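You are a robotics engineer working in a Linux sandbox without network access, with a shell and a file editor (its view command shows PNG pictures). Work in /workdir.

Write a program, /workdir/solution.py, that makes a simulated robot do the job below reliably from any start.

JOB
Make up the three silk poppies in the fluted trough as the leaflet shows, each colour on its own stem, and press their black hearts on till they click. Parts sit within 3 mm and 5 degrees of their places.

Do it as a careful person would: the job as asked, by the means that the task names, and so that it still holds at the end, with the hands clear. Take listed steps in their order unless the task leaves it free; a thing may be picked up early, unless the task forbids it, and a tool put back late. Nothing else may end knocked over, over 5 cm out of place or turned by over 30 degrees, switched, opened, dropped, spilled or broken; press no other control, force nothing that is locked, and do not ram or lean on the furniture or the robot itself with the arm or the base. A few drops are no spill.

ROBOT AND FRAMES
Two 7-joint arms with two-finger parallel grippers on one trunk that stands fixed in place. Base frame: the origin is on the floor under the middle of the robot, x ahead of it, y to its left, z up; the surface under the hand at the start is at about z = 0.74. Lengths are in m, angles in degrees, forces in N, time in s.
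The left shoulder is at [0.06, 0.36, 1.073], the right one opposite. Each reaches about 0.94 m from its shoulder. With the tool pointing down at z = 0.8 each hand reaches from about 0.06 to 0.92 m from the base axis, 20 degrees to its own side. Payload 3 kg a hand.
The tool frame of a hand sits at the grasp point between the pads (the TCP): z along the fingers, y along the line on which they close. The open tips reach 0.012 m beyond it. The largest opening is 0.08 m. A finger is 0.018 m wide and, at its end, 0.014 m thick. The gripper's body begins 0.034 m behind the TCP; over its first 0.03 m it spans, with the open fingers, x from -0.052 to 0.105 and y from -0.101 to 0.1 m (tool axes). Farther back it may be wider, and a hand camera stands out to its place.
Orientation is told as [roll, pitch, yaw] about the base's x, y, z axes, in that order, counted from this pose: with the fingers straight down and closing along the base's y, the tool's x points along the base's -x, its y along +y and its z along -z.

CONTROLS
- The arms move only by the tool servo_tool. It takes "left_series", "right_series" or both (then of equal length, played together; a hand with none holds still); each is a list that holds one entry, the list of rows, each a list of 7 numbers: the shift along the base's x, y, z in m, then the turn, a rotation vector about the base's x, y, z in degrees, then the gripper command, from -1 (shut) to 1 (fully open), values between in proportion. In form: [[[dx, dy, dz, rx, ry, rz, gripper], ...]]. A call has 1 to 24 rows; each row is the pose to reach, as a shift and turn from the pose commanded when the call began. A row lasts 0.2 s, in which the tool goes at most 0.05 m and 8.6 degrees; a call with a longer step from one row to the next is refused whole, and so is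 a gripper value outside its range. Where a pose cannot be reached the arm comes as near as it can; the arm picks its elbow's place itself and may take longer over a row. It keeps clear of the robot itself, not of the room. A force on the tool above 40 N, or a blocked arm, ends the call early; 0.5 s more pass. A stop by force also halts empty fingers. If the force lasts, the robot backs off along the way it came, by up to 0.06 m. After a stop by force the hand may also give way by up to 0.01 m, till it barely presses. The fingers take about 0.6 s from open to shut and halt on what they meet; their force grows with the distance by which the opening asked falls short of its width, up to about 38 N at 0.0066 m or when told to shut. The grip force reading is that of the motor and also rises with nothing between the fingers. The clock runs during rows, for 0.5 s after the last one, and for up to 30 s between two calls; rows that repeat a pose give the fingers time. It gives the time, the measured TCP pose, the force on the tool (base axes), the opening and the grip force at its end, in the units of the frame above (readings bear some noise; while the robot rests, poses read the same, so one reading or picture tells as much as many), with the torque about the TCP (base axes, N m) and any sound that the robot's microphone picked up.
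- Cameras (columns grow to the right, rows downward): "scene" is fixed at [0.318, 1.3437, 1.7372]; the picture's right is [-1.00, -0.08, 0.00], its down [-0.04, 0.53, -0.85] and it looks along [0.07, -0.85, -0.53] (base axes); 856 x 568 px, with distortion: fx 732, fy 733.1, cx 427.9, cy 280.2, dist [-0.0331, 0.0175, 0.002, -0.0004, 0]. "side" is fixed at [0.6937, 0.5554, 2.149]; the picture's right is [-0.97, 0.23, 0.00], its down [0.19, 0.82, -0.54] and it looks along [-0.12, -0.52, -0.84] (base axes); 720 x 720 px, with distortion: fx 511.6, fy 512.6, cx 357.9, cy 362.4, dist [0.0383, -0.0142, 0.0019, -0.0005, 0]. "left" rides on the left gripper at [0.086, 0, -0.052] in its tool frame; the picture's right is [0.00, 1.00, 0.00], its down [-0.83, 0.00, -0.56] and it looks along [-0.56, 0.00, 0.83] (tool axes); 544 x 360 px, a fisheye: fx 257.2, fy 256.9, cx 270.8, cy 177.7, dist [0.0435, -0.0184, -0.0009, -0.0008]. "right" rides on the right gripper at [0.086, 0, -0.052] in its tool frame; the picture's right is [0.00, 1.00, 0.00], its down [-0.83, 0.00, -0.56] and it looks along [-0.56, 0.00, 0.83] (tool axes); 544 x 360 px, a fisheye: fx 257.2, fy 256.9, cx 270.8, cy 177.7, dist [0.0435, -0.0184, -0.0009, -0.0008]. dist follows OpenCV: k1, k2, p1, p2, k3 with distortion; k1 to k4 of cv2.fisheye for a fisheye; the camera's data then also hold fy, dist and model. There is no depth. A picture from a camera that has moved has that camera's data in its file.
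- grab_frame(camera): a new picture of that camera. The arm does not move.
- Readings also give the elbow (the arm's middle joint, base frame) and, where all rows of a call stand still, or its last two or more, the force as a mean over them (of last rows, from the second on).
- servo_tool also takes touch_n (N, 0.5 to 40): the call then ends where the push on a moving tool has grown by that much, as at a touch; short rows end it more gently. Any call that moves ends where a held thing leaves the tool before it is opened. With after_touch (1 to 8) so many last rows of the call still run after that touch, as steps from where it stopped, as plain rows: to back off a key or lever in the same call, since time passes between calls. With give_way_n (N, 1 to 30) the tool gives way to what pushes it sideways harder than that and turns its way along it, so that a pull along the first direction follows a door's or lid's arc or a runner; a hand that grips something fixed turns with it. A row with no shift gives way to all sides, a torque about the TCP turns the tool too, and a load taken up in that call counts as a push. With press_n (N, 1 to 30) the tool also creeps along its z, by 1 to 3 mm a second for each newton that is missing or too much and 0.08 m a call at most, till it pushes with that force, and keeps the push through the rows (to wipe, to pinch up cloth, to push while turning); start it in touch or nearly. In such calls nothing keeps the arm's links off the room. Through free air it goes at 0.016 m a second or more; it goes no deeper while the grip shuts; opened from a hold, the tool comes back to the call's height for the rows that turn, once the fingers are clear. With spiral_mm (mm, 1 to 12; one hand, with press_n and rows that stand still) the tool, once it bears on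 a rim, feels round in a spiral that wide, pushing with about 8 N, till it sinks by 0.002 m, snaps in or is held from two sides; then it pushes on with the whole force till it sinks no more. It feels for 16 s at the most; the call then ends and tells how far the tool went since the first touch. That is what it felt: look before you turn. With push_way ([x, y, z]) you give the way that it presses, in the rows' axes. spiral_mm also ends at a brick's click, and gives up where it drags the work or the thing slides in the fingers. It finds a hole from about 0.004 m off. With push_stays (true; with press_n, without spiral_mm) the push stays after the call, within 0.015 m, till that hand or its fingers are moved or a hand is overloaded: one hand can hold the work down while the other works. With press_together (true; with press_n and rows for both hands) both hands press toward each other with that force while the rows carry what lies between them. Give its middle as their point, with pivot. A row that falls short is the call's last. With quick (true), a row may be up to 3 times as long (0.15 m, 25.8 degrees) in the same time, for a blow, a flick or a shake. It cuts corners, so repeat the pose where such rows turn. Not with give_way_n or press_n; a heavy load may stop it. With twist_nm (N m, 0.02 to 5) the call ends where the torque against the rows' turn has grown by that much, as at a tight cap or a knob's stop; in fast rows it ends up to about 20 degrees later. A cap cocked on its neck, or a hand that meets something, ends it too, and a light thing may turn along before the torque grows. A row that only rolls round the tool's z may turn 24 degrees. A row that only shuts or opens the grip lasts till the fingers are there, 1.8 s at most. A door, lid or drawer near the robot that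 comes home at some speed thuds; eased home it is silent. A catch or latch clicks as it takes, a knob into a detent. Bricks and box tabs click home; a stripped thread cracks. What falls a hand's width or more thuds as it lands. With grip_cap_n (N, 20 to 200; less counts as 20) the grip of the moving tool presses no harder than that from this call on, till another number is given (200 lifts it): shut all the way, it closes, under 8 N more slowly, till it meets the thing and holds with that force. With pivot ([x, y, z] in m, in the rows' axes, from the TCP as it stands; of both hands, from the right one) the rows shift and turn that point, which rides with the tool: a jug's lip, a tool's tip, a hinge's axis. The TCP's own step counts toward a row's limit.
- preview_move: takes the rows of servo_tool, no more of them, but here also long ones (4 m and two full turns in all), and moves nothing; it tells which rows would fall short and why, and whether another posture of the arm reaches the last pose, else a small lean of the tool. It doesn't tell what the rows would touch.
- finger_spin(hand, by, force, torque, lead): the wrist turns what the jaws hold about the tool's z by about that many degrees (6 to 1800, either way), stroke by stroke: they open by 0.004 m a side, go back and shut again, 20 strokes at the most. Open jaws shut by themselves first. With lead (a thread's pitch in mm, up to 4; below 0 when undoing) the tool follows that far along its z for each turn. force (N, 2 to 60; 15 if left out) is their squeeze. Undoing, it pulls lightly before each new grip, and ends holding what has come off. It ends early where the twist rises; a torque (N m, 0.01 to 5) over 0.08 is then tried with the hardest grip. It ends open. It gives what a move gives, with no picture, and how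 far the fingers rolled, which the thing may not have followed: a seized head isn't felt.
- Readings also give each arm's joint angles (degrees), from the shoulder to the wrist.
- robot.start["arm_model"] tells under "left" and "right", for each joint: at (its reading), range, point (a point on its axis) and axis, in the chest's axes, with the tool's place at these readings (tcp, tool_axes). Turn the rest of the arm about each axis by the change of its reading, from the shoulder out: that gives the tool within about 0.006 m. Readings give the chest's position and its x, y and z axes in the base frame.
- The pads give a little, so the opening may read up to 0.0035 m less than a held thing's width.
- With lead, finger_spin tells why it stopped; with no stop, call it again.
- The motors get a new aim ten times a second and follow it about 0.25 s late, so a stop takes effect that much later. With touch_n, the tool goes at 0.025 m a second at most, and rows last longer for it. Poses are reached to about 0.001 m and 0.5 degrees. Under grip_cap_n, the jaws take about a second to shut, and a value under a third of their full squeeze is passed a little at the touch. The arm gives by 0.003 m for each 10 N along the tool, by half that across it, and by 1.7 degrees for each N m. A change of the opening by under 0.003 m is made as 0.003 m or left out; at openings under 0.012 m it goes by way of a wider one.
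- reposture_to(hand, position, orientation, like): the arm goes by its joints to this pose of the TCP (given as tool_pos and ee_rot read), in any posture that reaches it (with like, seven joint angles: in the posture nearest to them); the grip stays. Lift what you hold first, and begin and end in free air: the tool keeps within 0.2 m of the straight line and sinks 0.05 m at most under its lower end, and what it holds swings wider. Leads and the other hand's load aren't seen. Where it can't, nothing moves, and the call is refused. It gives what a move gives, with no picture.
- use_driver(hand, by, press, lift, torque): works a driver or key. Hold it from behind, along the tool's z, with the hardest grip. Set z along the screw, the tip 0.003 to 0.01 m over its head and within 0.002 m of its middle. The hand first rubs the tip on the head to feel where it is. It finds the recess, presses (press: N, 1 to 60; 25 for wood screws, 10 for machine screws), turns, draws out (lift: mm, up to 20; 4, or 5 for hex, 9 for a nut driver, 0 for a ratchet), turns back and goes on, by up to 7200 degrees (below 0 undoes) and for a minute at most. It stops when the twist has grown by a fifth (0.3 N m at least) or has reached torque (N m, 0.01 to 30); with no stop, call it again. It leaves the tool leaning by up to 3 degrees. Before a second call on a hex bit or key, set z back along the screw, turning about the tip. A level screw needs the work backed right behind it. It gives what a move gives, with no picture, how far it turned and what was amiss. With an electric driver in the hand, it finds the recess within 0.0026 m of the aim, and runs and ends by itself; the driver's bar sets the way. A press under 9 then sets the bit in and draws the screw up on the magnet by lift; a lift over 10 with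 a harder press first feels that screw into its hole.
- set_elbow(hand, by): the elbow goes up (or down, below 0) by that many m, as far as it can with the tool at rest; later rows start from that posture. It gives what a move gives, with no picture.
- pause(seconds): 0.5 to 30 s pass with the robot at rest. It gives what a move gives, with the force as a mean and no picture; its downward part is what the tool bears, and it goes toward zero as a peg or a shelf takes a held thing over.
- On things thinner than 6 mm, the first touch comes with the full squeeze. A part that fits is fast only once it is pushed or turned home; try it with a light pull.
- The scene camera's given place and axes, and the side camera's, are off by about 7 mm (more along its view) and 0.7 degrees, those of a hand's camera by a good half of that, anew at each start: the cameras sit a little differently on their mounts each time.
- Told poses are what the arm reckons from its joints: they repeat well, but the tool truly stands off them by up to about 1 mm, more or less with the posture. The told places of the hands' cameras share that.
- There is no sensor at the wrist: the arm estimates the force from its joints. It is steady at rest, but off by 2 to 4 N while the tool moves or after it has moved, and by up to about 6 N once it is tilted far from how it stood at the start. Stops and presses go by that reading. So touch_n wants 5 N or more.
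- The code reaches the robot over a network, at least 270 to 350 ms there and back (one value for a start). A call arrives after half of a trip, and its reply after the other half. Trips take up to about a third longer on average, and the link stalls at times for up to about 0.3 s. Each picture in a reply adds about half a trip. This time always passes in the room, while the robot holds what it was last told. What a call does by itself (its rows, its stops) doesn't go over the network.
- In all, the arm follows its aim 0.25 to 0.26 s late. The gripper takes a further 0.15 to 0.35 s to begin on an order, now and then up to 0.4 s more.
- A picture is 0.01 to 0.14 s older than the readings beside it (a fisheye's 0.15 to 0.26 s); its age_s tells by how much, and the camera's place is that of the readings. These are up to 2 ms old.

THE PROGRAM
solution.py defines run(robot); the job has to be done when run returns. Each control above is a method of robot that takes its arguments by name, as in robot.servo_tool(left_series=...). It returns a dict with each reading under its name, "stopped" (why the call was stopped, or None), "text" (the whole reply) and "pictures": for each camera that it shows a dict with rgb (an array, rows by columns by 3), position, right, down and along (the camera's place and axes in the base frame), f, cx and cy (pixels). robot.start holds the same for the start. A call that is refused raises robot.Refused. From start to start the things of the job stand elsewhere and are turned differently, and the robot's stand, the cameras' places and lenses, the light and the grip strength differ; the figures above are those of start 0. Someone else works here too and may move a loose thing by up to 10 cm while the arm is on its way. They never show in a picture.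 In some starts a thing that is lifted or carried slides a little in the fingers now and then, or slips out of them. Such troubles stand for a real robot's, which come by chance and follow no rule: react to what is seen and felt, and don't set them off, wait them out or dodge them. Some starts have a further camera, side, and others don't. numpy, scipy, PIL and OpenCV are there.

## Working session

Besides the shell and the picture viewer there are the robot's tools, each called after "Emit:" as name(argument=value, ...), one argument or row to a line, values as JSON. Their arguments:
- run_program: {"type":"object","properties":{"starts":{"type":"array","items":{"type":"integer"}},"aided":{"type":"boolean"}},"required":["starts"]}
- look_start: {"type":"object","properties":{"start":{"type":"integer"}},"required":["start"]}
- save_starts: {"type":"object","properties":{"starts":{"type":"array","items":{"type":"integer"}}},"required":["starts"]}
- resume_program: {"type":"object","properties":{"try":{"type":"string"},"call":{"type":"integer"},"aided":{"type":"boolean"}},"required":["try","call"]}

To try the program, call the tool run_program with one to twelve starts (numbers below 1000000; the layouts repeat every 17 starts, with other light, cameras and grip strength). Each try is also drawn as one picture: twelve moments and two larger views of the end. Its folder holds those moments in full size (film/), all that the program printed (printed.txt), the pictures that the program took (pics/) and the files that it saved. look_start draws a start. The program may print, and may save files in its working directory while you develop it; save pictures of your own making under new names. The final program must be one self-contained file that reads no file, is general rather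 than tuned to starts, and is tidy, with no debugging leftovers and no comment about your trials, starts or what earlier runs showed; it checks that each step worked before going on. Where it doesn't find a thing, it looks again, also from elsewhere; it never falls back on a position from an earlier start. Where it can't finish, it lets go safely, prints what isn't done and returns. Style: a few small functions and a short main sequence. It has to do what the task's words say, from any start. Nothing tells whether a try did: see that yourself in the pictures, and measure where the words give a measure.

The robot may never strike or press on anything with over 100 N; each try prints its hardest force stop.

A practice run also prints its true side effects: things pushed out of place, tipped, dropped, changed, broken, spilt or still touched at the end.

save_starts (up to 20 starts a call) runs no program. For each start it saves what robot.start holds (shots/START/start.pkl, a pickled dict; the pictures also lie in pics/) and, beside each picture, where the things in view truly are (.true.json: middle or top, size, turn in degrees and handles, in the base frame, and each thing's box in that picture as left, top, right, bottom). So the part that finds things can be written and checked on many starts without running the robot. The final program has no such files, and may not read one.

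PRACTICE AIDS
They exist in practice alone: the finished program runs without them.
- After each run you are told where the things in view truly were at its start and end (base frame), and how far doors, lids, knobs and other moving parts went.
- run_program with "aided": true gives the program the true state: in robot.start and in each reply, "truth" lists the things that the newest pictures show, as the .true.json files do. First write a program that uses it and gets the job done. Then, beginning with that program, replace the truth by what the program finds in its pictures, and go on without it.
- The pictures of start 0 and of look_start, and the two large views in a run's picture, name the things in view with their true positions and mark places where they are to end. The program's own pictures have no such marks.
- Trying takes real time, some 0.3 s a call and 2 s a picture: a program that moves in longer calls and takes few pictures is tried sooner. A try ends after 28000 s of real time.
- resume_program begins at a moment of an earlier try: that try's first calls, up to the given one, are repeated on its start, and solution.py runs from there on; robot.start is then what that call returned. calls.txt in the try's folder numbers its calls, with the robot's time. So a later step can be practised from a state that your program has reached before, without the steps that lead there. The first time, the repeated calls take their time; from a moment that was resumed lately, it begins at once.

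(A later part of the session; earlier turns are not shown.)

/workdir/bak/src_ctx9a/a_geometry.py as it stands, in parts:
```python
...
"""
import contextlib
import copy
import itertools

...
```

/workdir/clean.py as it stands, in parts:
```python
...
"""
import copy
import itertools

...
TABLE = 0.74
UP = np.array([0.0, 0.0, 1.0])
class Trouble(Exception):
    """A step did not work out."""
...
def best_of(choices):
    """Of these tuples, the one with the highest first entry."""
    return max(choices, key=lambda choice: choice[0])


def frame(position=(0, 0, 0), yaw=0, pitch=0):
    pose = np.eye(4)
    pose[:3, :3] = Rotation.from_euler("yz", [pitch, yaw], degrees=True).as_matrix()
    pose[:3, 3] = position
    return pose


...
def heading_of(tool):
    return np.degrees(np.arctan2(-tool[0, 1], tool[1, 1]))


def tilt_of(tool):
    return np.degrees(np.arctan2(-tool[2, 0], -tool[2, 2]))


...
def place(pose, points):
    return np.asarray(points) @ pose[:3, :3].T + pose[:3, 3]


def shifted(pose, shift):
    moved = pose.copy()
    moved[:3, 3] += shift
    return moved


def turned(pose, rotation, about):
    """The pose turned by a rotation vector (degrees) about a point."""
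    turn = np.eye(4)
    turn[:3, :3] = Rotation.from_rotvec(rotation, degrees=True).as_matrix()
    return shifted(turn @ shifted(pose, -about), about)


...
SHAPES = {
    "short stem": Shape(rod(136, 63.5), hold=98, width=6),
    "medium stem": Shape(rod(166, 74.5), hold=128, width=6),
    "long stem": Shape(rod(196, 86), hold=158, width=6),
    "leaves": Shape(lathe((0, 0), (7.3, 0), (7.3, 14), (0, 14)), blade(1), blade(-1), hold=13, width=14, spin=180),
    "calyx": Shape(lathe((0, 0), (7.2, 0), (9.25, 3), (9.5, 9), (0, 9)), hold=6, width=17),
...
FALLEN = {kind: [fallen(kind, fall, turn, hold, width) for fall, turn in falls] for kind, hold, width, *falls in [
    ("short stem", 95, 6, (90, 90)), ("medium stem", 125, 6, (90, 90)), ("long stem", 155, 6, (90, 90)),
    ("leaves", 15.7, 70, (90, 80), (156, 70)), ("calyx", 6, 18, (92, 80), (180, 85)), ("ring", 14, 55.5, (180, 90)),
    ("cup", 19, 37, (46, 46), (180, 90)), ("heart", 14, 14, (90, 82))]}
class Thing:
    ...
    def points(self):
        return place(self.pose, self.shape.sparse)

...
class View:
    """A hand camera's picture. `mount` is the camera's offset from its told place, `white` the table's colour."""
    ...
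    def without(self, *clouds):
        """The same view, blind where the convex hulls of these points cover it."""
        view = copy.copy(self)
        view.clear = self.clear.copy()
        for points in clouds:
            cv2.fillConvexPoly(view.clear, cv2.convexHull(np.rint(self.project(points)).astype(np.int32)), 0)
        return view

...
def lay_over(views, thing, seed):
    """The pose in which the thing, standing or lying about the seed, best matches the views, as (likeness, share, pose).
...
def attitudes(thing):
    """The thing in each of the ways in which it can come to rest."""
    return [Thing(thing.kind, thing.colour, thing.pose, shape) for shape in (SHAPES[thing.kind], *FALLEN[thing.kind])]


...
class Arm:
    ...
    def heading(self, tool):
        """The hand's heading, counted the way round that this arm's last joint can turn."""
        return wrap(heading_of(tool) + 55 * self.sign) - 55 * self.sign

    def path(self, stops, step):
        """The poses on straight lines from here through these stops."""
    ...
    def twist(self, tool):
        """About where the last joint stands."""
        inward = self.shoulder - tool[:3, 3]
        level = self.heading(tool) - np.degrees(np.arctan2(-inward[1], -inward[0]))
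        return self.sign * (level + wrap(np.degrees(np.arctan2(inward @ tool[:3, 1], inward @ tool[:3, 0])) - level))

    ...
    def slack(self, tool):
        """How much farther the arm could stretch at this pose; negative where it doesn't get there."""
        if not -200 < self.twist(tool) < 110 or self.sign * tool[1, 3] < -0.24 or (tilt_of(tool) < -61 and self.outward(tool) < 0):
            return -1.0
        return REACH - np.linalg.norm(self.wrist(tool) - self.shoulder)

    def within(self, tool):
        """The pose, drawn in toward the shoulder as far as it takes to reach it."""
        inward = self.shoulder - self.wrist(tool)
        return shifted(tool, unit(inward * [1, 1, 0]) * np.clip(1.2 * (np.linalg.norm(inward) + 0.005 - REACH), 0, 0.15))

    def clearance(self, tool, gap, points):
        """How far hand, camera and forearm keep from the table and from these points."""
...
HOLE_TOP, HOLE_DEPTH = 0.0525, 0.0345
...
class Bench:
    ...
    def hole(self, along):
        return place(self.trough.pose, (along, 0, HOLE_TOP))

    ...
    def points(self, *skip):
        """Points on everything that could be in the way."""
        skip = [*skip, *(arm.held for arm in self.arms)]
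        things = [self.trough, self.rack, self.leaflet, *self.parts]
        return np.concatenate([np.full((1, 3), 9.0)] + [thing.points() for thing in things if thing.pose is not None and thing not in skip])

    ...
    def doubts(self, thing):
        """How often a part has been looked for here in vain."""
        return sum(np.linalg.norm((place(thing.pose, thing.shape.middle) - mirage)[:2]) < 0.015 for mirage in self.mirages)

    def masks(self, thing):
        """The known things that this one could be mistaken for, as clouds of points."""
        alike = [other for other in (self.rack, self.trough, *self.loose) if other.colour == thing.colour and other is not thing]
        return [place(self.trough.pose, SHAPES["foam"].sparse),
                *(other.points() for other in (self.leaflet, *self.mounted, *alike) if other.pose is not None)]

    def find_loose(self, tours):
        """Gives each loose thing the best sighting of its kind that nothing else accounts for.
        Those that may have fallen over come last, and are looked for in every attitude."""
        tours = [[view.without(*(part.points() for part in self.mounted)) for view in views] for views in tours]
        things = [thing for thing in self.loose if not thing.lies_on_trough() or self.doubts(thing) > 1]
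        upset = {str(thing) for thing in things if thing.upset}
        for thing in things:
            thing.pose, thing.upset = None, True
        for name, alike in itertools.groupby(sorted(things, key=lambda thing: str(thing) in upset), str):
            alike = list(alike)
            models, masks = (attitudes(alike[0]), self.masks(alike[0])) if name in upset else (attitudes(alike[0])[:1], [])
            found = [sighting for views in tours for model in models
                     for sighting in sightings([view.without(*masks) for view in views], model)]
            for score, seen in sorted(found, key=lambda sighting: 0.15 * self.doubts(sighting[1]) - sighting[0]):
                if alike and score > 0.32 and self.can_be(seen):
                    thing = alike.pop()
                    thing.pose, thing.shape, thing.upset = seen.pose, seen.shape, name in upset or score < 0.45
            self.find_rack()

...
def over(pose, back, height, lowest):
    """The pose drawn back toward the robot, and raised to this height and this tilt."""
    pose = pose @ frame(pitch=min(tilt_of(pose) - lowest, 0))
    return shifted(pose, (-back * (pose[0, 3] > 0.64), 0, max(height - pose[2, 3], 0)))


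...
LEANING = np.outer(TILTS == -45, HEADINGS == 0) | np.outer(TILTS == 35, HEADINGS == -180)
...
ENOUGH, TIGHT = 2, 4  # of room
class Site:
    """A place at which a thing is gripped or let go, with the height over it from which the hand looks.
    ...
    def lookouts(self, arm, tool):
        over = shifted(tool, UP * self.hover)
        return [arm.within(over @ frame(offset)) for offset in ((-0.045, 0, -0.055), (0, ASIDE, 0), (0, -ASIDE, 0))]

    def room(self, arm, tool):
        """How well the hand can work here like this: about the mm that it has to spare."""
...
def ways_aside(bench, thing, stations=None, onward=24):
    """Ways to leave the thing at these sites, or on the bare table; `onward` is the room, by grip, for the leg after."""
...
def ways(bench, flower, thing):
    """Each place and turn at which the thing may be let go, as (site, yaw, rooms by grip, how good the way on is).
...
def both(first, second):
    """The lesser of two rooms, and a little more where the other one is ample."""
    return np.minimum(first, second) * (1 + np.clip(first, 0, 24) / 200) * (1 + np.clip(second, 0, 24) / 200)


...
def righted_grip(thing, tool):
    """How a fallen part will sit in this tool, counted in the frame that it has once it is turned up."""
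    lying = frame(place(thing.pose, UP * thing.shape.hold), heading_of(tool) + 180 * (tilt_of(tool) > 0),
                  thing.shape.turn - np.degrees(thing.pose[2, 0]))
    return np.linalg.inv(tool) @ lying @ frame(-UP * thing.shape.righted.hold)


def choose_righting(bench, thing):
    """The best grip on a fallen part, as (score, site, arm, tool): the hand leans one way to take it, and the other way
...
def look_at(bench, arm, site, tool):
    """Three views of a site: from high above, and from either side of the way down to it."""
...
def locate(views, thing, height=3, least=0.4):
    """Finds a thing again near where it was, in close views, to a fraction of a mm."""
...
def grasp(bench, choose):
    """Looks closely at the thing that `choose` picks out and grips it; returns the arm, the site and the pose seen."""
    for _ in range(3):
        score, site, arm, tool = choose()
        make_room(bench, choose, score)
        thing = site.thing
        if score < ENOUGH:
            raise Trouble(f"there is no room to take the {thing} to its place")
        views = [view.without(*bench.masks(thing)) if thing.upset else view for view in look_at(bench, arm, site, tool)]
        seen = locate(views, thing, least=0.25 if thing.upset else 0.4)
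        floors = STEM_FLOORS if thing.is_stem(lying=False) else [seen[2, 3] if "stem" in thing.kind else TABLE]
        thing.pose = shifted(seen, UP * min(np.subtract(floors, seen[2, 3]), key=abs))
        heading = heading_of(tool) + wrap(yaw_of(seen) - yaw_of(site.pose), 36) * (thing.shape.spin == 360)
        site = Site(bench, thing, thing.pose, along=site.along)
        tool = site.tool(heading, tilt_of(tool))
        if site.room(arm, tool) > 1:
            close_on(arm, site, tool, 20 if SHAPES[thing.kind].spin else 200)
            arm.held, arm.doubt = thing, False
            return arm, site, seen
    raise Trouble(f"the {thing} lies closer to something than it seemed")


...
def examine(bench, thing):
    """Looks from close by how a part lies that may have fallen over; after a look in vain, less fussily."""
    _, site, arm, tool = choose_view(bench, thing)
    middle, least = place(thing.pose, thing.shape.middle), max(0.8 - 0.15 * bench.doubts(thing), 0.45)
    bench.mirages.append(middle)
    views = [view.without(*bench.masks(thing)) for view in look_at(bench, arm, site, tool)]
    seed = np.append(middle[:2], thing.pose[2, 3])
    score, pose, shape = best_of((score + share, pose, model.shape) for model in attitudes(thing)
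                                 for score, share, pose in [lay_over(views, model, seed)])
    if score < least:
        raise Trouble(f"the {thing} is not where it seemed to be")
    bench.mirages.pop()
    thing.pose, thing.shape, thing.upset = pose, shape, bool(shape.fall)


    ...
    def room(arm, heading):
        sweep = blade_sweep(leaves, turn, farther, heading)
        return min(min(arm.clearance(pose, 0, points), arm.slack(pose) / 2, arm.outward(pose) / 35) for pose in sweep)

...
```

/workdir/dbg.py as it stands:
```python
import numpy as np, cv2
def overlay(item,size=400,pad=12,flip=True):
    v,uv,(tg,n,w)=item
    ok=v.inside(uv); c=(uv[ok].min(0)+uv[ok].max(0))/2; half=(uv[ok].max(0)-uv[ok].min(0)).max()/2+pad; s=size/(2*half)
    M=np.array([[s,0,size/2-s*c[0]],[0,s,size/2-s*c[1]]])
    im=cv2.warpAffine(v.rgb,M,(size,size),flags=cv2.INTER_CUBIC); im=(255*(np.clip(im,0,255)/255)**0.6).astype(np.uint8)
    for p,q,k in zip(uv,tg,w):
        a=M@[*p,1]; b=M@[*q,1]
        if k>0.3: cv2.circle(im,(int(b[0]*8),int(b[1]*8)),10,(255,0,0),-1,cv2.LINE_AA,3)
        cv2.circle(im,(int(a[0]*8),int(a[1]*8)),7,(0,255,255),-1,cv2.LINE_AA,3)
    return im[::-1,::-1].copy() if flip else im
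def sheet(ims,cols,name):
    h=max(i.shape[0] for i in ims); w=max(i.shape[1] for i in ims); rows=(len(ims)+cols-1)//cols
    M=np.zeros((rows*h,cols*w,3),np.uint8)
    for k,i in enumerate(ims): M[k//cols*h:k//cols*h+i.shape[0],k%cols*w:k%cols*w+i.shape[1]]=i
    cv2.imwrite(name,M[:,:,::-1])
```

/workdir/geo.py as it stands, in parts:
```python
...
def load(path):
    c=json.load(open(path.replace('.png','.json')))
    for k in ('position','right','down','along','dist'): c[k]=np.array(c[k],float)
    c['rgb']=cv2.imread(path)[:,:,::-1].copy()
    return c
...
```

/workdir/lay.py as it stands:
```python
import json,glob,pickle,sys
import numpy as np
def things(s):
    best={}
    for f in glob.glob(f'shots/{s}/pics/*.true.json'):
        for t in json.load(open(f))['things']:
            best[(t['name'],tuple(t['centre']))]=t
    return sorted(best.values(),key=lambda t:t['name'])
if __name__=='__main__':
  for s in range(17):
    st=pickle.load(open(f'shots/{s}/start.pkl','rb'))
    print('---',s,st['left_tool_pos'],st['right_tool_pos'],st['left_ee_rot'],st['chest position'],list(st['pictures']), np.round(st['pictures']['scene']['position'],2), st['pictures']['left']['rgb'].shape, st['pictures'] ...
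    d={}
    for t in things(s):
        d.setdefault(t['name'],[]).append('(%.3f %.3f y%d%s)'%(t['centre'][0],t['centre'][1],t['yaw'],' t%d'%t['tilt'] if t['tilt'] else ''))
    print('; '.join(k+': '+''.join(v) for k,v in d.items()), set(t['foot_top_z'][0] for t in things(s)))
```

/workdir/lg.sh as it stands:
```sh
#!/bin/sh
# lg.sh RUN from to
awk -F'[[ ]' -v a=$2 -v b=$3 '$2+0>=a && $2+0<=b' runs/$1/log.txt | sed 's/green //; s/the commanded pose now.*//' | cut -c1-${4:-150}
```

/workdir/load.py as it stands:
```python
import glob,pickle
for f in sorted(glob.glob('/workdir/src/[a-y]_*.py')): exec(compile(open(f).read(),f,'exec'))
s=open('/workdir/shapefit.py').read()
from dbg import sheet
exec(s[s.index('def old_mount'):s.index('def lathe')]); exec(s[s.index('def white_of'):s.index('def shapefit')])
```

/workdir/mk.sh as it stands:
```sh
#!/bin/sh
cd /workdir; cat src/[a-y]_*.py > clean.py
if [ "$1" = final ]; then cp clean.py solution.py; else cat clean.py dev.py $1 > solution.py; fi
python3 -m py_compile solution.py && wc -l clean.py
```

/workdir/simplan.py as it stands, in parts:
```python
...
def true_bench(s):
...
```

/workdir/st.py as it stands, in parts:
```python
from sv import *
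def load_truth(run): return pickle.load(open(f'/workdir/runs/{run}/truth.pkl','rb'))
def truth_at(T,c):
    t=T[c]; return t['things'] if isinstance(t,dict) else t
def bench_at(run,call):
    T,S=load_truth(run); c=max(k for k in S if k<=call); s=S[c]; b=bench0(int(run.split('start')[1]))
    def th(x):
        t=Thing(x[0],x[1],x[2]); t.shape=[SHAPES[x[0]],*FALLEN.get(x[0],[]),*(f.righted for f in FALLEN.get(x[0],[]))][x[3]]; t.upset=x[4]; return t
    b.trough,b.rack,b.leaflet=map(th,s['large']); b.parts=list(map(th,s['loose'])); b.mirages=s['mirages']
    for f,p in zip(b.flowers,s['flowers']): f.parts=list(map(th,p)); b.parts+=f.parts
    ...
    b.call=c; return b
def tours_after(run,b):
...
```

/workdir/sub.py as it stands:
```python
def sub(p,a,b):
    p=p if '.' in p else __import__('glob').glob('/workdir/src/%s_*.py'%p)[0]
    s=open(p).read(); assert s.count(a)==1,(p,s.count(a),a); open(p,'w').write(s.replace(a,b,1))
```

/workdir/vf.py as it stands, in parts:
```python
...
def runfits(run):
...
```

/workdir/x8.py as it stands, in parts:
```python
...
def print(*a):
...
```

View /workdir/v/o.png

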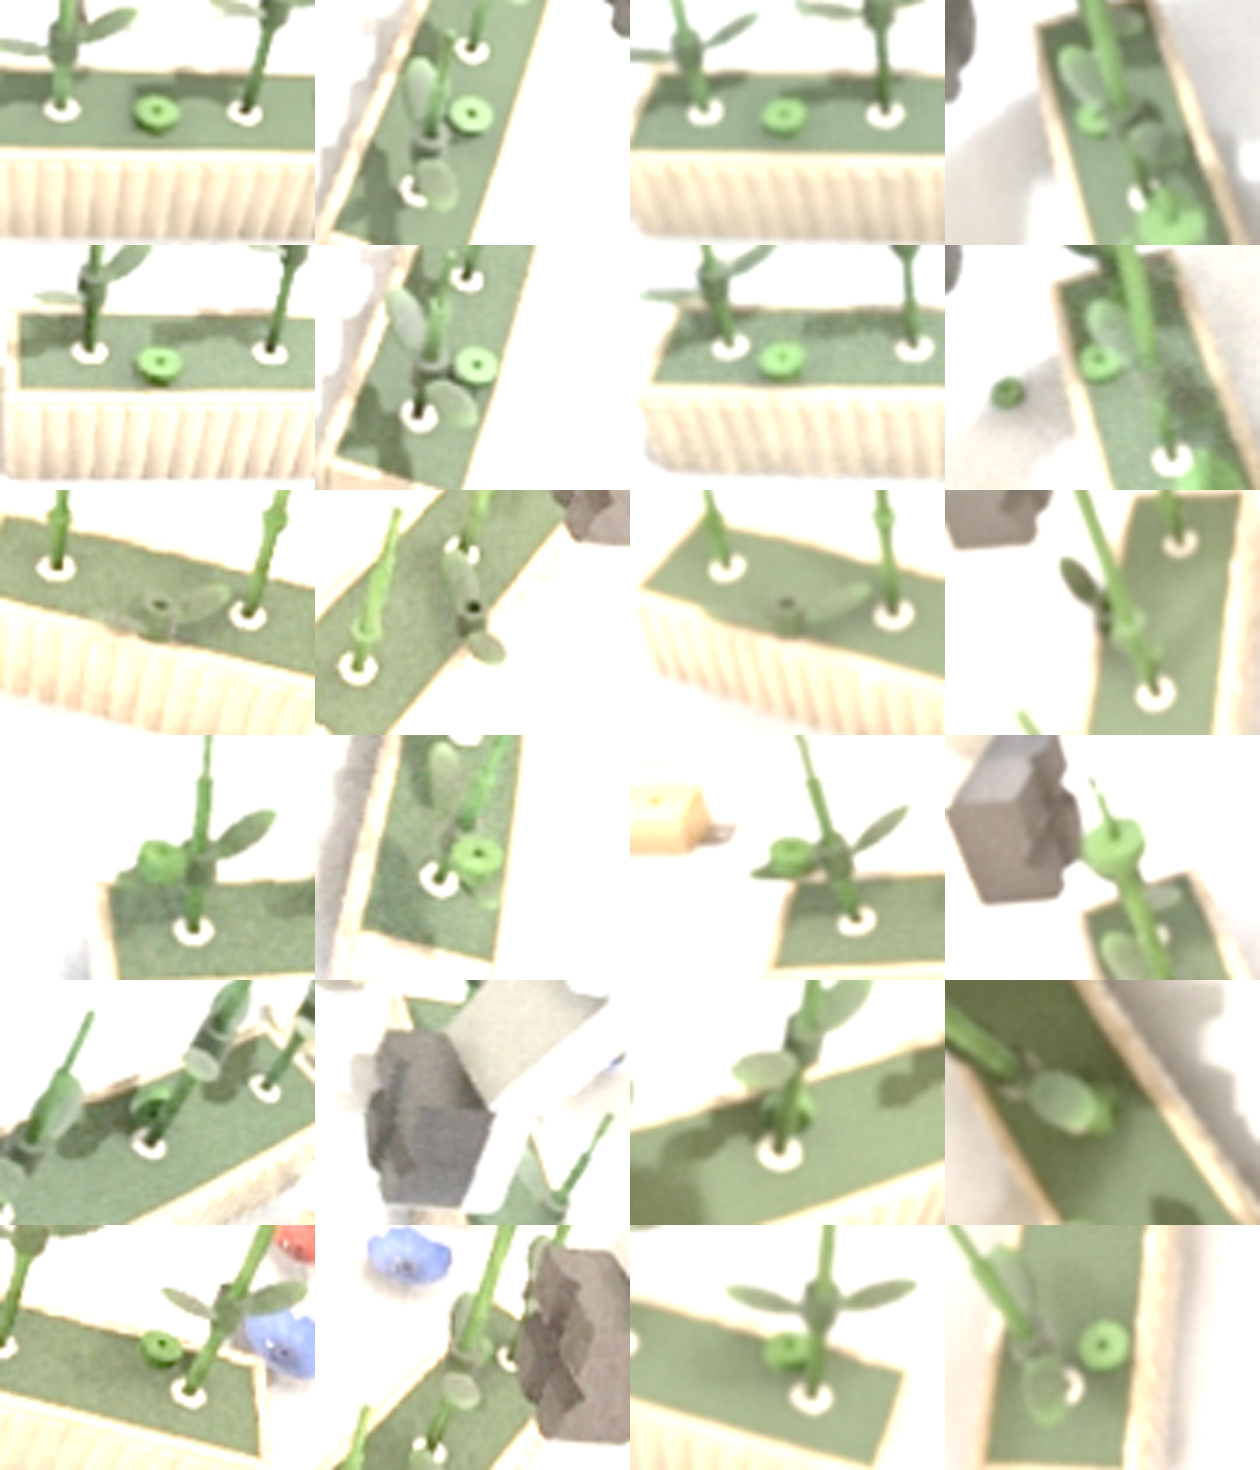

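```bash
cd /workdir && cat > t38.py <<'E'
from simplan import *
from load import *
b0=lambda:true_bench(3)
for kind in ('leaves','calyx','ring','cup','heart'):
  for i,shape in enumerate(FALLEN[kind]):
    out=f'{kind} {shape.fall} {shape.turn}:'
    for (x,y),yaw in itertools.product(((.66,.3),(.8,-.27),(.62,-.1)),(10,130,250)):
        b=b0()
        for f in b.flowers:
            st=[t for t in b.loose if t.kind==f.stem][0]; st.pose=frame(b.hole(f.along)-UP*HOLE_DEPTH); f.parts.append(st)
        th=[t for t in b.loose if t.kind==kind][0]
        for t in b.loose:
            if t.pose is not None and (np.linalg.norm(t.pose[:2,3]-(x,y))<0.1 or t.kind in ('leaves','calyx')): t.pose=None
        th.shape,th.upset,th.pose=shape,True,frame((x,y,TABLE),yaw)
        sc,site,arm,tool=choose_righting(b,th); out+=f' {sc:.0f}/t{tilt_of(tool):.0f}'
        if sc>TIGHT:
            arm.held=th; arm.grip=righted_grip(th,tool); th.shape=shape.righted; arm.doubt=True
            goal,found=ways(b,b.flowers[0],th); found=[w for w in found if w[0] is not goal]
            r=max((both(w[0].room(arm,frame(w[0].pose[:3,3],w[1])@np.linalg.inv(arm.grip)),w[3]),w[3]) for w in found); out+='>%.0f(%.0f)'%r
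    print(out,flush=True)
E
OMP_NUM_THREADS=1 timeout 550 python3 t38.py
```

```text
leaves 90 80: 11/t-46>11(9) 9/t31>9(9) 10/t-46>11(9) -24/t13 0/t-49 9/t31>9(9) 0/t28 0/t34 0/t-49
leaves 156 70: 21/t-40>8(7) 20/t28>8(7) 20/t-40>8(7) -6/t13 0/t-49 19/t28>0(7) 0/t19 0/t34 0/t-43
calyx 92 80: 13/t-46>7(7) 9/t31>3(3) 12/t-46>7(7) -24/t13 0/t-52 9/t31>8(9) 0/t28 7/t-49>11(10) 0/t-52
calyx 180 85: 5/t-49>6(7) 5/t-49>6(7) 5/t-49>6(7) 4/t-49>0(7) 4/t-49>0(7) 4/t-49>0(7) 4/t-49>6(6) 4/t-49>6(6) 4/t-49>6(6)
ring 180 90: 6/t31>6(9) 6/t31>6(9) 6/t31>6(9) 6/t31>0(9) 6/t31>0(9) 6/t31>0(9) 6/t31>6(9) 6/t31>6(9) 6/t31>6(9)
```

```bash
cd /workdir && python3 - <<'E'
from sub import sub
sub('g','ways_aside(bench, thing, onward=24 * LEANING)','ways_aside(bench, thing, onward=6 + 18 * LEANING)')
sub('b','("cup", 19, 37, (46, 46), (180, 90))','("cup", 19, 37, (46, 46), (180, 78))')
sub('b','(92, 80), (180, 85)), ("ring", 14, 55.5, (180, 90))','(92, 80), (180, 80)), ("ring", 14, 55.5, (180, 87))')
E
sed -i "s/for kind in ('leaves','calyx','ring','cup','heart'):/for kind in sys.argv[1:]:/; s/(10,130,250)/(10,190)/" t38.py; export OMP_NUM_THREADS=1; (timeout 400 python3 t38.py cup heart > o1.txt &); timeout 400 python3 t38.py ring calyx > o2.txt; sleep 5; cat o1.txt o2.txt; cat > t39.py <<'E'
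from st import *
b=bench_at('051_start395',320); tours,cs=tours_after('051_start395',b)
th=[t for t in b.loose if t.kind=='calyx' and t.pose is not None and t.pose[0,3]>.81][0]; th.shape=SHAPES['calyx']; th.upset=False
arm=b.arms[0]; F,name=runfits('051_start395')
v=View(dict(json.load(open(name[335].replace('.png','.json'))),rgb=cv2.imread(name[335])[:,:,::-1].copy()),0.08,arm.mount,arm.white); arm.pose=v.tool
site=Site(b,th,th.pose); tool=site.tool(-157,-10); end=site.lookouts(arm,tool)[0]
print(np.round(arm.pose[:3,3],3),heading_of(arm.pose),arm.heading(arm.pose),tilt_of(arm.pose),arm.twist(arm.pose),np.round(end[:3,3],3),arm.heading(end),arm.twist(end))
pts=b.points()
for route in ([end],[*(arm.within(over(p,0.08,1.0,-10)) for p in (arm.pose,end)),end]):
    print([(round(arm.heading(p)),round(arm.twist(p)),round(1000*arm.slack(p)),round(1000*arm.clearance(p,0.04,pts))) for p in arm.path(route,0.015)][::2])
E
python3 t39.py
```

```text
cup 46 46: 24/t-16>12(11) 24/t31>12(11) 19/t10>12(11) 19/t10>12(11) 0/t-28 24/t31>12(11)
cup 180 78: 16/t-43>9(8) 16/t-43>9(8) 12/t31>3(3) 12/t31>3(3) 16/t-43>9(8) 16/t-43>9(8)
ring 180 87: 12/t31>10(9) 12/t31>10(9) 11/t31>3(3) 11/t31>3(3) 12/t31>10(9) 12/t31>10(9)
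calyx 92 80: 13/t-46>7(7) 12/t-46>7(7) -24/t13 1/t-46 0/t28 12/t-46>7(7)
calyx 180 80: 11/t-46>8(7) 11/t-46>8(7) 10/t-46>3(3) 10/t-46>3(3) 10/t-46>7(6) 10/t-46>7(6)
[0.85  0.149 0.832] 99.85076759751574 99.85076759751576 -39.99830622135025 98.12222707337835 [0.774 0.083 0.836] -157.0 -133.1313072962422
[(93, 93, 13, 53), (79, 83, -13, 56), (65, 73, -38, 56), (51, 62, -60, 56), (37, 51, -78, 56), (23, 39, -90, 55), (10, 26, -97, 58), (-4, 13, -96, 61), (-18, -1, -90, 40), (-32, -14, -78, 14), (-46, -26, -62, 5), (-60, -39, -43, 0), (-74, -52, -23, 4), (-88, -64, -3, 20), (-101, -77, 16, 24), (-115, -91, 32, 14), (-129, -104, 45, 12), (-143, -119, 55, 9), (-157, -133, 61, 14)]
[(100, 100, 31, 70), (100, 103, 43, 228), (100, 107, 52, 338), (100, 109, 59, 401), (100, 112, -1000, 463), (100, 114, -1000, 521), (100, 115, -1000, 578), (86, 102, 61, 578), (72, 88, 55, 578), (58, 75, 49, 578), (44, 62, 43, 578), (30, 48, 38, 578), (17, 35, 34, 578), (3, 22, 33, 578), (-11, 8, 33, 578), (-25, -5, 35, 578), (-39, -19, 39, 578), (-53, -32, 46, 578), (-67, -45, 54, 578), (-81, -59, 64, 578), (-95, -72, 75, 578), (-108, -85, 86, 578), (-122, -99, 97, 579), (-136, -112, 108, 579), (-150, -125, 119, 579), (-157, -132, 120, 553), (-157, -132, 113, 503), (-157, -133, 105, 453), (-157, -133, 96, 27), (-157, -133, 85, 23), (-157, -133, 74, 15), (-157, -133, 61, 14)]
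```

```bash
cd /workdir && cat o1.txt | tail -1; python3 - <<'E'
from sub import sub
sub('f','''def over(pose, back, height, lowest):
    """The pose drawn back toward the robot, and raised to this height and this tilt."""
    pose = pose @ frame(pitch=min(tilt_of(pose) - lowest, 0))
    return shifted(pose, (-back * (pose[0, 3] > 0.64), 0, max(height - pose[2, 3], 0)))
''','''def eased(arm, pose, back, height, lowest):
    """The pose drawn back toward the robot, raised to this height and this tilt, and turned off the last joint's stops."""
    pose = pose @ frame(pitch=min(tilt_of(pose) - lowest, 0))
    pose = shifted(pose, (-back * (pose[0, 3] > 0.64), 0, max(height - pose[2, 3], 0)))
    twist = arm.twist(pose)
    return arm.within(turned(pose, UP * arm.sign * (np.clip(twist, -192, 102) - twist), pose[:3, 3]))
''')
sub('f','routes.append([*(arm.within(over(pose, back, height, lowest)) for pose in (start, end)), end])','routes.append([*(eased(arm, pose, back, height, lowest) for pose in (start, end)), end])')
E
sed -i 's/arm.within(over(p,0.08,1.0,-10))/eased(arm,p,0.08,1.0,-10)/' t39.py; OMP_NUM_THREADS=1 python3 t39.py | tail -1 | cut -c1-300; python3 tr.py 051_start391 1100 1130 ring; OMP_NUM_THREADS=1 python3 t35.py 051_start391 1115 ring cream && echo ok
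```

```text
heart 90 82: 5/t31>5(5) 5/t31>5(5) -27/t13 1/t-46 0/t31 5/t31>5(5)
[(99, 99, 29, 68), (97, 101, 38, 230), (95, 102, 44, 338), (93, 103, 49, 401), (91, 103, 53, 463), (89, 103, 56, 521), (87, 102, 58, 578), (73, 89, 52, 578), (59, 75, 46, 578), (45, 62, 41, 578), (31, 49, 36, 578), (17, 35, 33, 578), (3, 22, 31, 578), (-11, 8, 31, 578), (-25, -5, 34, 578), (-39, -19
1102 ring(875,-280,748 y-72 t0) ring(774,-328,748 y-58 t0) ring(692,-79,914 y0 t2)
1110 ring(875,-280,748 y-72 t0) ring(934,-23,748 y14 t0) ring(690,-84,914 y-6 t0)
1107 [1110, 1112, 1114, 1116, 1118, 1121, 1123, 1125, 1127, 1129]
leaflet [0.98487961 0.03776586] -1.2160477007926647
[('cream ring', None, True), ('cream cup', array([ 0.624, -0.242]), np.False_)]
0 0 0.67 [933. -20.] False
0 1 0.63 [937. -29.] False
1 0 0.72 [935. -26.] False
1 1 0.69 [940. -18.] False
ok
```

```bash
cd /workdir && python3 - <<'E'
from sub import sub
sub('f','''        """Gives each loose thing the best sighting of its kind that nothing else accounts for.
        Those that may have fallen over come last, and are looked for in every attitude."""
''','''        """Gives each loose thing the best sighting of its kind that nothing else accounts for, by preference where one
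        stood before. Those that may have fallen over come last, and are looked for in every attitude."""
        def rank(sighting):
            score, seen = sighting
            stayed = any(str(old) == str(seen) and np.linalg.norm((old.pose - seen.pose)[:2, 3]) < 0.015 for old in before)
            return score + (-0.15 * self.doubts(seen) or 0.3 * stayed)

''')
sub('f','''        upset = {str(thing) for thing in things if thing.upset}
''','''        upset = {str(thing) for thing in things if thing.upset}
        before = [copy.copy(thing) for thing in things if thing.pose is not None and not thing.upset]
''')
sub('f','sorted(found, key=lambda sighting: 0.15 * self.doubts(sighting[1]) - sighting[0])','sorted(found, key=rank, reverse=True)')
sub('h','''        seen = locate(views, thing, least=0.25 if thing.upset else 0.4)
''','''        with bench.seeking(thing):
            seen = locate(views, thing, least=0.25 if thing.upset else 0.4)
''')
sub('f','''    def masks(self, thing):''','''    @contextlib.contextmanager
    def seeking(self, thing):
        """Counts a doubt against the thing's place, unless what is done meanwhile works out."""
        self.mirages.append(place(thing.pose, thing.shape.middle))
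        yield
        self.mirages.pop()

    def masks(self, thing):''')
sub('a','import copy\n','import contextlib\nimport copy\n')
sub('h','''    middle, least = place(thing.pose, thing.shape.middle), max(0.8 - 0.15 * bench.doubts(thing), 0.45)
    bench.mirages.append(middle)
    views = [view.without(*bench.masks(thing)) for view in look_at(bench, arm, site, tool)]
    seed = np.append(middle[:2], thing.pose[2, 3])
    score, pose, shape = best_of((score + share, pose, model.shape) for model in attitudes(thing)
                                 for score, share, pose in [lay_over(views, model, seed)])
    if score < least:
        raise Trouble(f"the {thing} is not where it seemed to be")
    bench.mirages.pop()
''','''    seed, least = np.append(site.pose[:2, 3], thing.pose[2, 3]), max(0.8 - 0.15 * bench.doubts(thing), 0.45)
    with bench.seeking(thing):
        views = [view.without(*bench.masks(thing)) for view in look_at(bench, arm, site, tool)]
        score, pose, shape = best_of((score + share, pose, model.shape) for model in attitudes(thing)
                                     for score, share, pose in [lay_over(views, model, seed)])
        if score < least:
            raise Trouble(f"the {thing} is not where it seemed to be")
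''')
E
OMP_NUM_THREADS=1 python3 t35.py 051_start395 690 ring red | sed -n 3p; for s in 390:113 390:327 390:847 392:239 392:715 395:612 399:330; do r=${s%:*}; c=${s#*:}; echo == $s; ./lg.sh 051_start$r $((c-8)) $((c+32)) 190 | grep -v -E "lag|elbow"; done
```

```text
[('red ring', array([ 0.851, -0.303]), True), ('red cup', array([ 0.674, -0.388]), np.False_)]
== 390:113
[107 185s]   SEAT short stem dz -0.9 share 0.69 yaw err -0.0
[107 185s] PICK leaves left [774.5, 369.3, 739.4] y172.3 l0.0 h0 t20 room 23 score 27.5
[113 207s] PRINT leaves blue: the leaves is not where it was
[127 228s] SURVEY trough [740.5, -49.0, 740.0] y-86.0 l0.0 | leaves [765.7, 442.5, 739.9] y171.4 l0.0; green leaves [629.3, 252.8, 740.4] y122.2 l0.0; green leaves [649.6, 63.2, 739.9] y105.
[127 228s] PICK leaves left [765.7, 442.5, 739.9] y171.4 l0.0 h-1 t20 room 23 score 27.4
[134 261s]   locate leaves 3 [767.4, 443.9, 740.2] y171.2 l0.0 d [1.7, 1.5, 0.4] share 0.84
[138 266s]   grip leaves 1 [-0.5, -0.1, -19.9] rot[-0.1, 0.2, 172.6] d [-0.1, -0.0, -0.2] share 0.52 gap 14.1 sag -0.9
[139 268s]  DROP [749.2, -132.9, 892.5] y119.0 l0.0 h-54 t20 room 18
[145 278s]   grip leaves 3 [-0.5, 0.0, -20.3] rot[0.1, 0.3, 173.4] d [-0.0, 0.1, -0.4] share 0.67 gap 14.1 sag 0.1
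[145 278s]   locate deep tip for leaves 3 [748.8, -133.2, 923.4] y0.0 l0.0 d [-0.4, -0.3, -0.6] share 0.91
== 390:327
[319 603s] PICK leaves left [610.0, 50.0, 740.5] y132.0 l0.0 h-48 t15 room 23 score 29.3
[327 626s] PRINT leaves red: the leaves is not where it was
[341 647s] SURVEY trough [740.5, -49.0, 740.0] y-86.0 l0.0 | leaves [608.5, 48.7, 739.9] y-3.0 l0.0; green calyx [673.3, 188.7, 739.3] y-0.6 l0.0; green calyx [792.2, 204.4, 739.5] y-0.1 l0.
[341 647s] PICK leaves left [608.5, 48.7, 739.9] y-3.0 l0.0 h-3 t15 room 23 score 29.0
[348 684s]   locate leaves 3 [609.8, 49.3, 740.5] y-3.1 l0.0 d [1.3, 0.5, 0.7] share 0.87
[352 689s]   grip leaves 1 [-0.2, -0.0, -19.7] rot[-0.0, 0.0, 0.1] d [0.0, -0.0, -0.0] share 0.71 gap 14.1 sag -0.6
[353 691s]  DROP [736.1, 36.6, 862.5] y-61.0 l0.0 h-61 t15 room 23
[359 699s]   grip leaves 3 [-0.4, 0.1, -19.7] rot[0.1, 0.4, -0.0] d [-0.0, 0.1, -0.0] share 0.67 gap 14.1 sag 0.5
[359 699s]   locate deep tip for leaves 3 [736.6, 35.9, 892.8] y0.0 l0.0 d [0.5, -0.6, -1.2] share 0.75
== 390:847
[839 1761s] SURVEY trough [737.3, 29.2, 740.1] y-86.8 l0.0 | calyx [600.1, 346.9, 740.9] y93.7 l0.0 A1; red ring [876.0, -233.3, 739.6] y13.6 l0.0; red cup [706.0, -401.3, 739.2] y7.6 l0.0; 
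[839 1761s] VIEW red ring left [827.1, 216.0, 751.1] y0.0 l0.0 h-0 t10 room 21 score 0.7
[847 1789s] PRINT heart blue: the black heart is not where it seemed to be
[869 1825s] SURVEY trough [737.3, 29.2, 740.1] y-86.8 l0.0 | calyx [629.7, 163.6, 740.9] y98.5 l0.0 A1; red ring [880.7, -235.2, 738.6] y13.1 l0.0; red cup [701.7, -397.7, 740.1] y3.4 l0.0; 
[869 1825s] VIEW red ring left [600.7, 346.7, 751.3] y0.0 l0.0 h-0 t-40 room 17 score 0.8
[877 1852s]  EXAMINE black heart [600.9, 347.0, 738.0] y-1.9 l0.0 0
[877 1852s] PICK black heart left [600.9, 347.0, 738.0] y-1.9 l0.0 h-2 t10 room 23 score 29.0
== 392:239
[232 420s] SURVEY trough [798.9, -43.8, 740.0] y-75.9 l0.0 | leaves [780.0, 180.0, 739.9] y57.0 l0.0 A0; green leaves [797.5, 206.9, 739.9] y160.5 l0.0 A0; green calyx [646.7, 250.9, 739.0] 
[232 420s] VIEW red ring left [780.0, 180.0, 748.3] y0.0 l0.0 h40 t10 room 19 score 0.8
[239 456s] PRINT leaves cream: the leaves is not where it seemed to be
[261 491s] SURVEY trough [798.9, -43.8, 740.0] y-75.9 l0.0 | leaves [776.5, 144.1, 739.9] y104.9 l0.0 A0; green leaves [797.7, 206.8, 740.2] y160.2 l0.0 A0; green calyx [646.2, 251.0, 738.9]
[261 491s] VIEW red ring left [776.5, 144.1, 748.3] y0.0 l0.0 h-120 t10 room 21 score 0.8
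[268 524s]  EXAMINE leaves [776.2, 144.1, 740.5] y105.3 l0.0 0
[268 524s] PICK leaves left [776.2, 144.1, 740.5] y105.3 l0.0 h-51 t15 room 16 score 16.3
== 392:715
[708 1381s] VIEW red ring left [702.6, 305.3, 769.2] y0.0 l0.0 h-0 t-15 room 20 score 0.8
[715 1389s] PRINT ring red: the red ring is not where it seemed to be
[737 1424s] SURVEY trough [798.9, -43.8, 740.0] y-75.9 l0.0 | red ring [726.9, 334.5, 740.1] y60.7 l0.0 A0; blue cup [679.2, -371.0, 739.6] y-3.6 l0.0; cream cup [673.4, -205.5, 739.6] y57.9
[737 1424s] VIEW red ring left [727.3, 335.1, 748.2] y0.0 l0.0 h-0 t-15 room 20 score 0.8
[745 1445s]  EXAMINE red ring [727.1, 334.3, 739.6] y59.5 l0.0 0
[745 1445s] PICK red ring left [727.1, 334.3, 739.6] y59.5 l0.0 h23 t25 room 22 score 26.9
== 395:612
[605 1339s]   SEAT calyx dz -2.1 share 0.85 yaw err 0.0
[605 1339s] PICK cream ring right [875.5, -434.2, 738.3] y12.3 l0.0 h12 t20 room 23 score 28.3
[612 1362s] PRINT ring cream: the cream ring is not where it was
[635 1402s] SURVEY trough [764.8, -53.4, 740.0] y-68.0 l0.0 | calyx [823.1, 106.5, 739.1] y0.2 l0.0 A2; blue ring [755.3, -270.3, 738.5] y60.7 l0.0; cream ring [818.9, -452.1, 737.9] y15.0 l
[635 1402s] PICK cream ring right [818.9, -452.1, 737.9] y15.0 l0.0 h-21 t15 room 24 score 29.5
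[642 1438s]   locate cream ring 3 [821.4, -451.9, 739.7] y-59.8 l0.0 d [2.4, 0.2, 1.9] share 0.78
== 399:330
[324 589s]   SEAT leaves dz 1.8 share 0.83 yaw err 23.2
[324 589s] VIEW red ring left [781.9, 210.4, 749.6] y0.0 l0.0 h-0 t10 room 19 score 0.8
[330 598s] PRINT leaves red: the leaves is not where it seemed to be
[352 634s] SURVEY trough [753.1, -35.5, 740.0] y-103.3 l0.0 | leaves [782.2, 309.6, 740.6] y144.2 l0.0 A0; green calyx [717.7, 294.1, 739.3] y-0.2 l0.0; green calyx [679.6, 127.2, 739.1] y0.
[352 634s] VIEW red ring left [782.2, 309.6, 749.0] y0.0 l0.0 h-0 t-15 room 16 score 0.8
[359 672s]  EXAMINE leaves [782.7, 312.1, 739.8] y144.1 l0.0 0
[359 672s] PICK leaves left [782.7, 312.1, 739.8] y144.1 l0.0 h-36 t15 room 23 score 28.8
```

```bash
cd /workdir && ./mk.sh && rm -rf bak/src_ctx12b && cp -r src bak/src_ctx12b
```

```text
1639 clean.py
```

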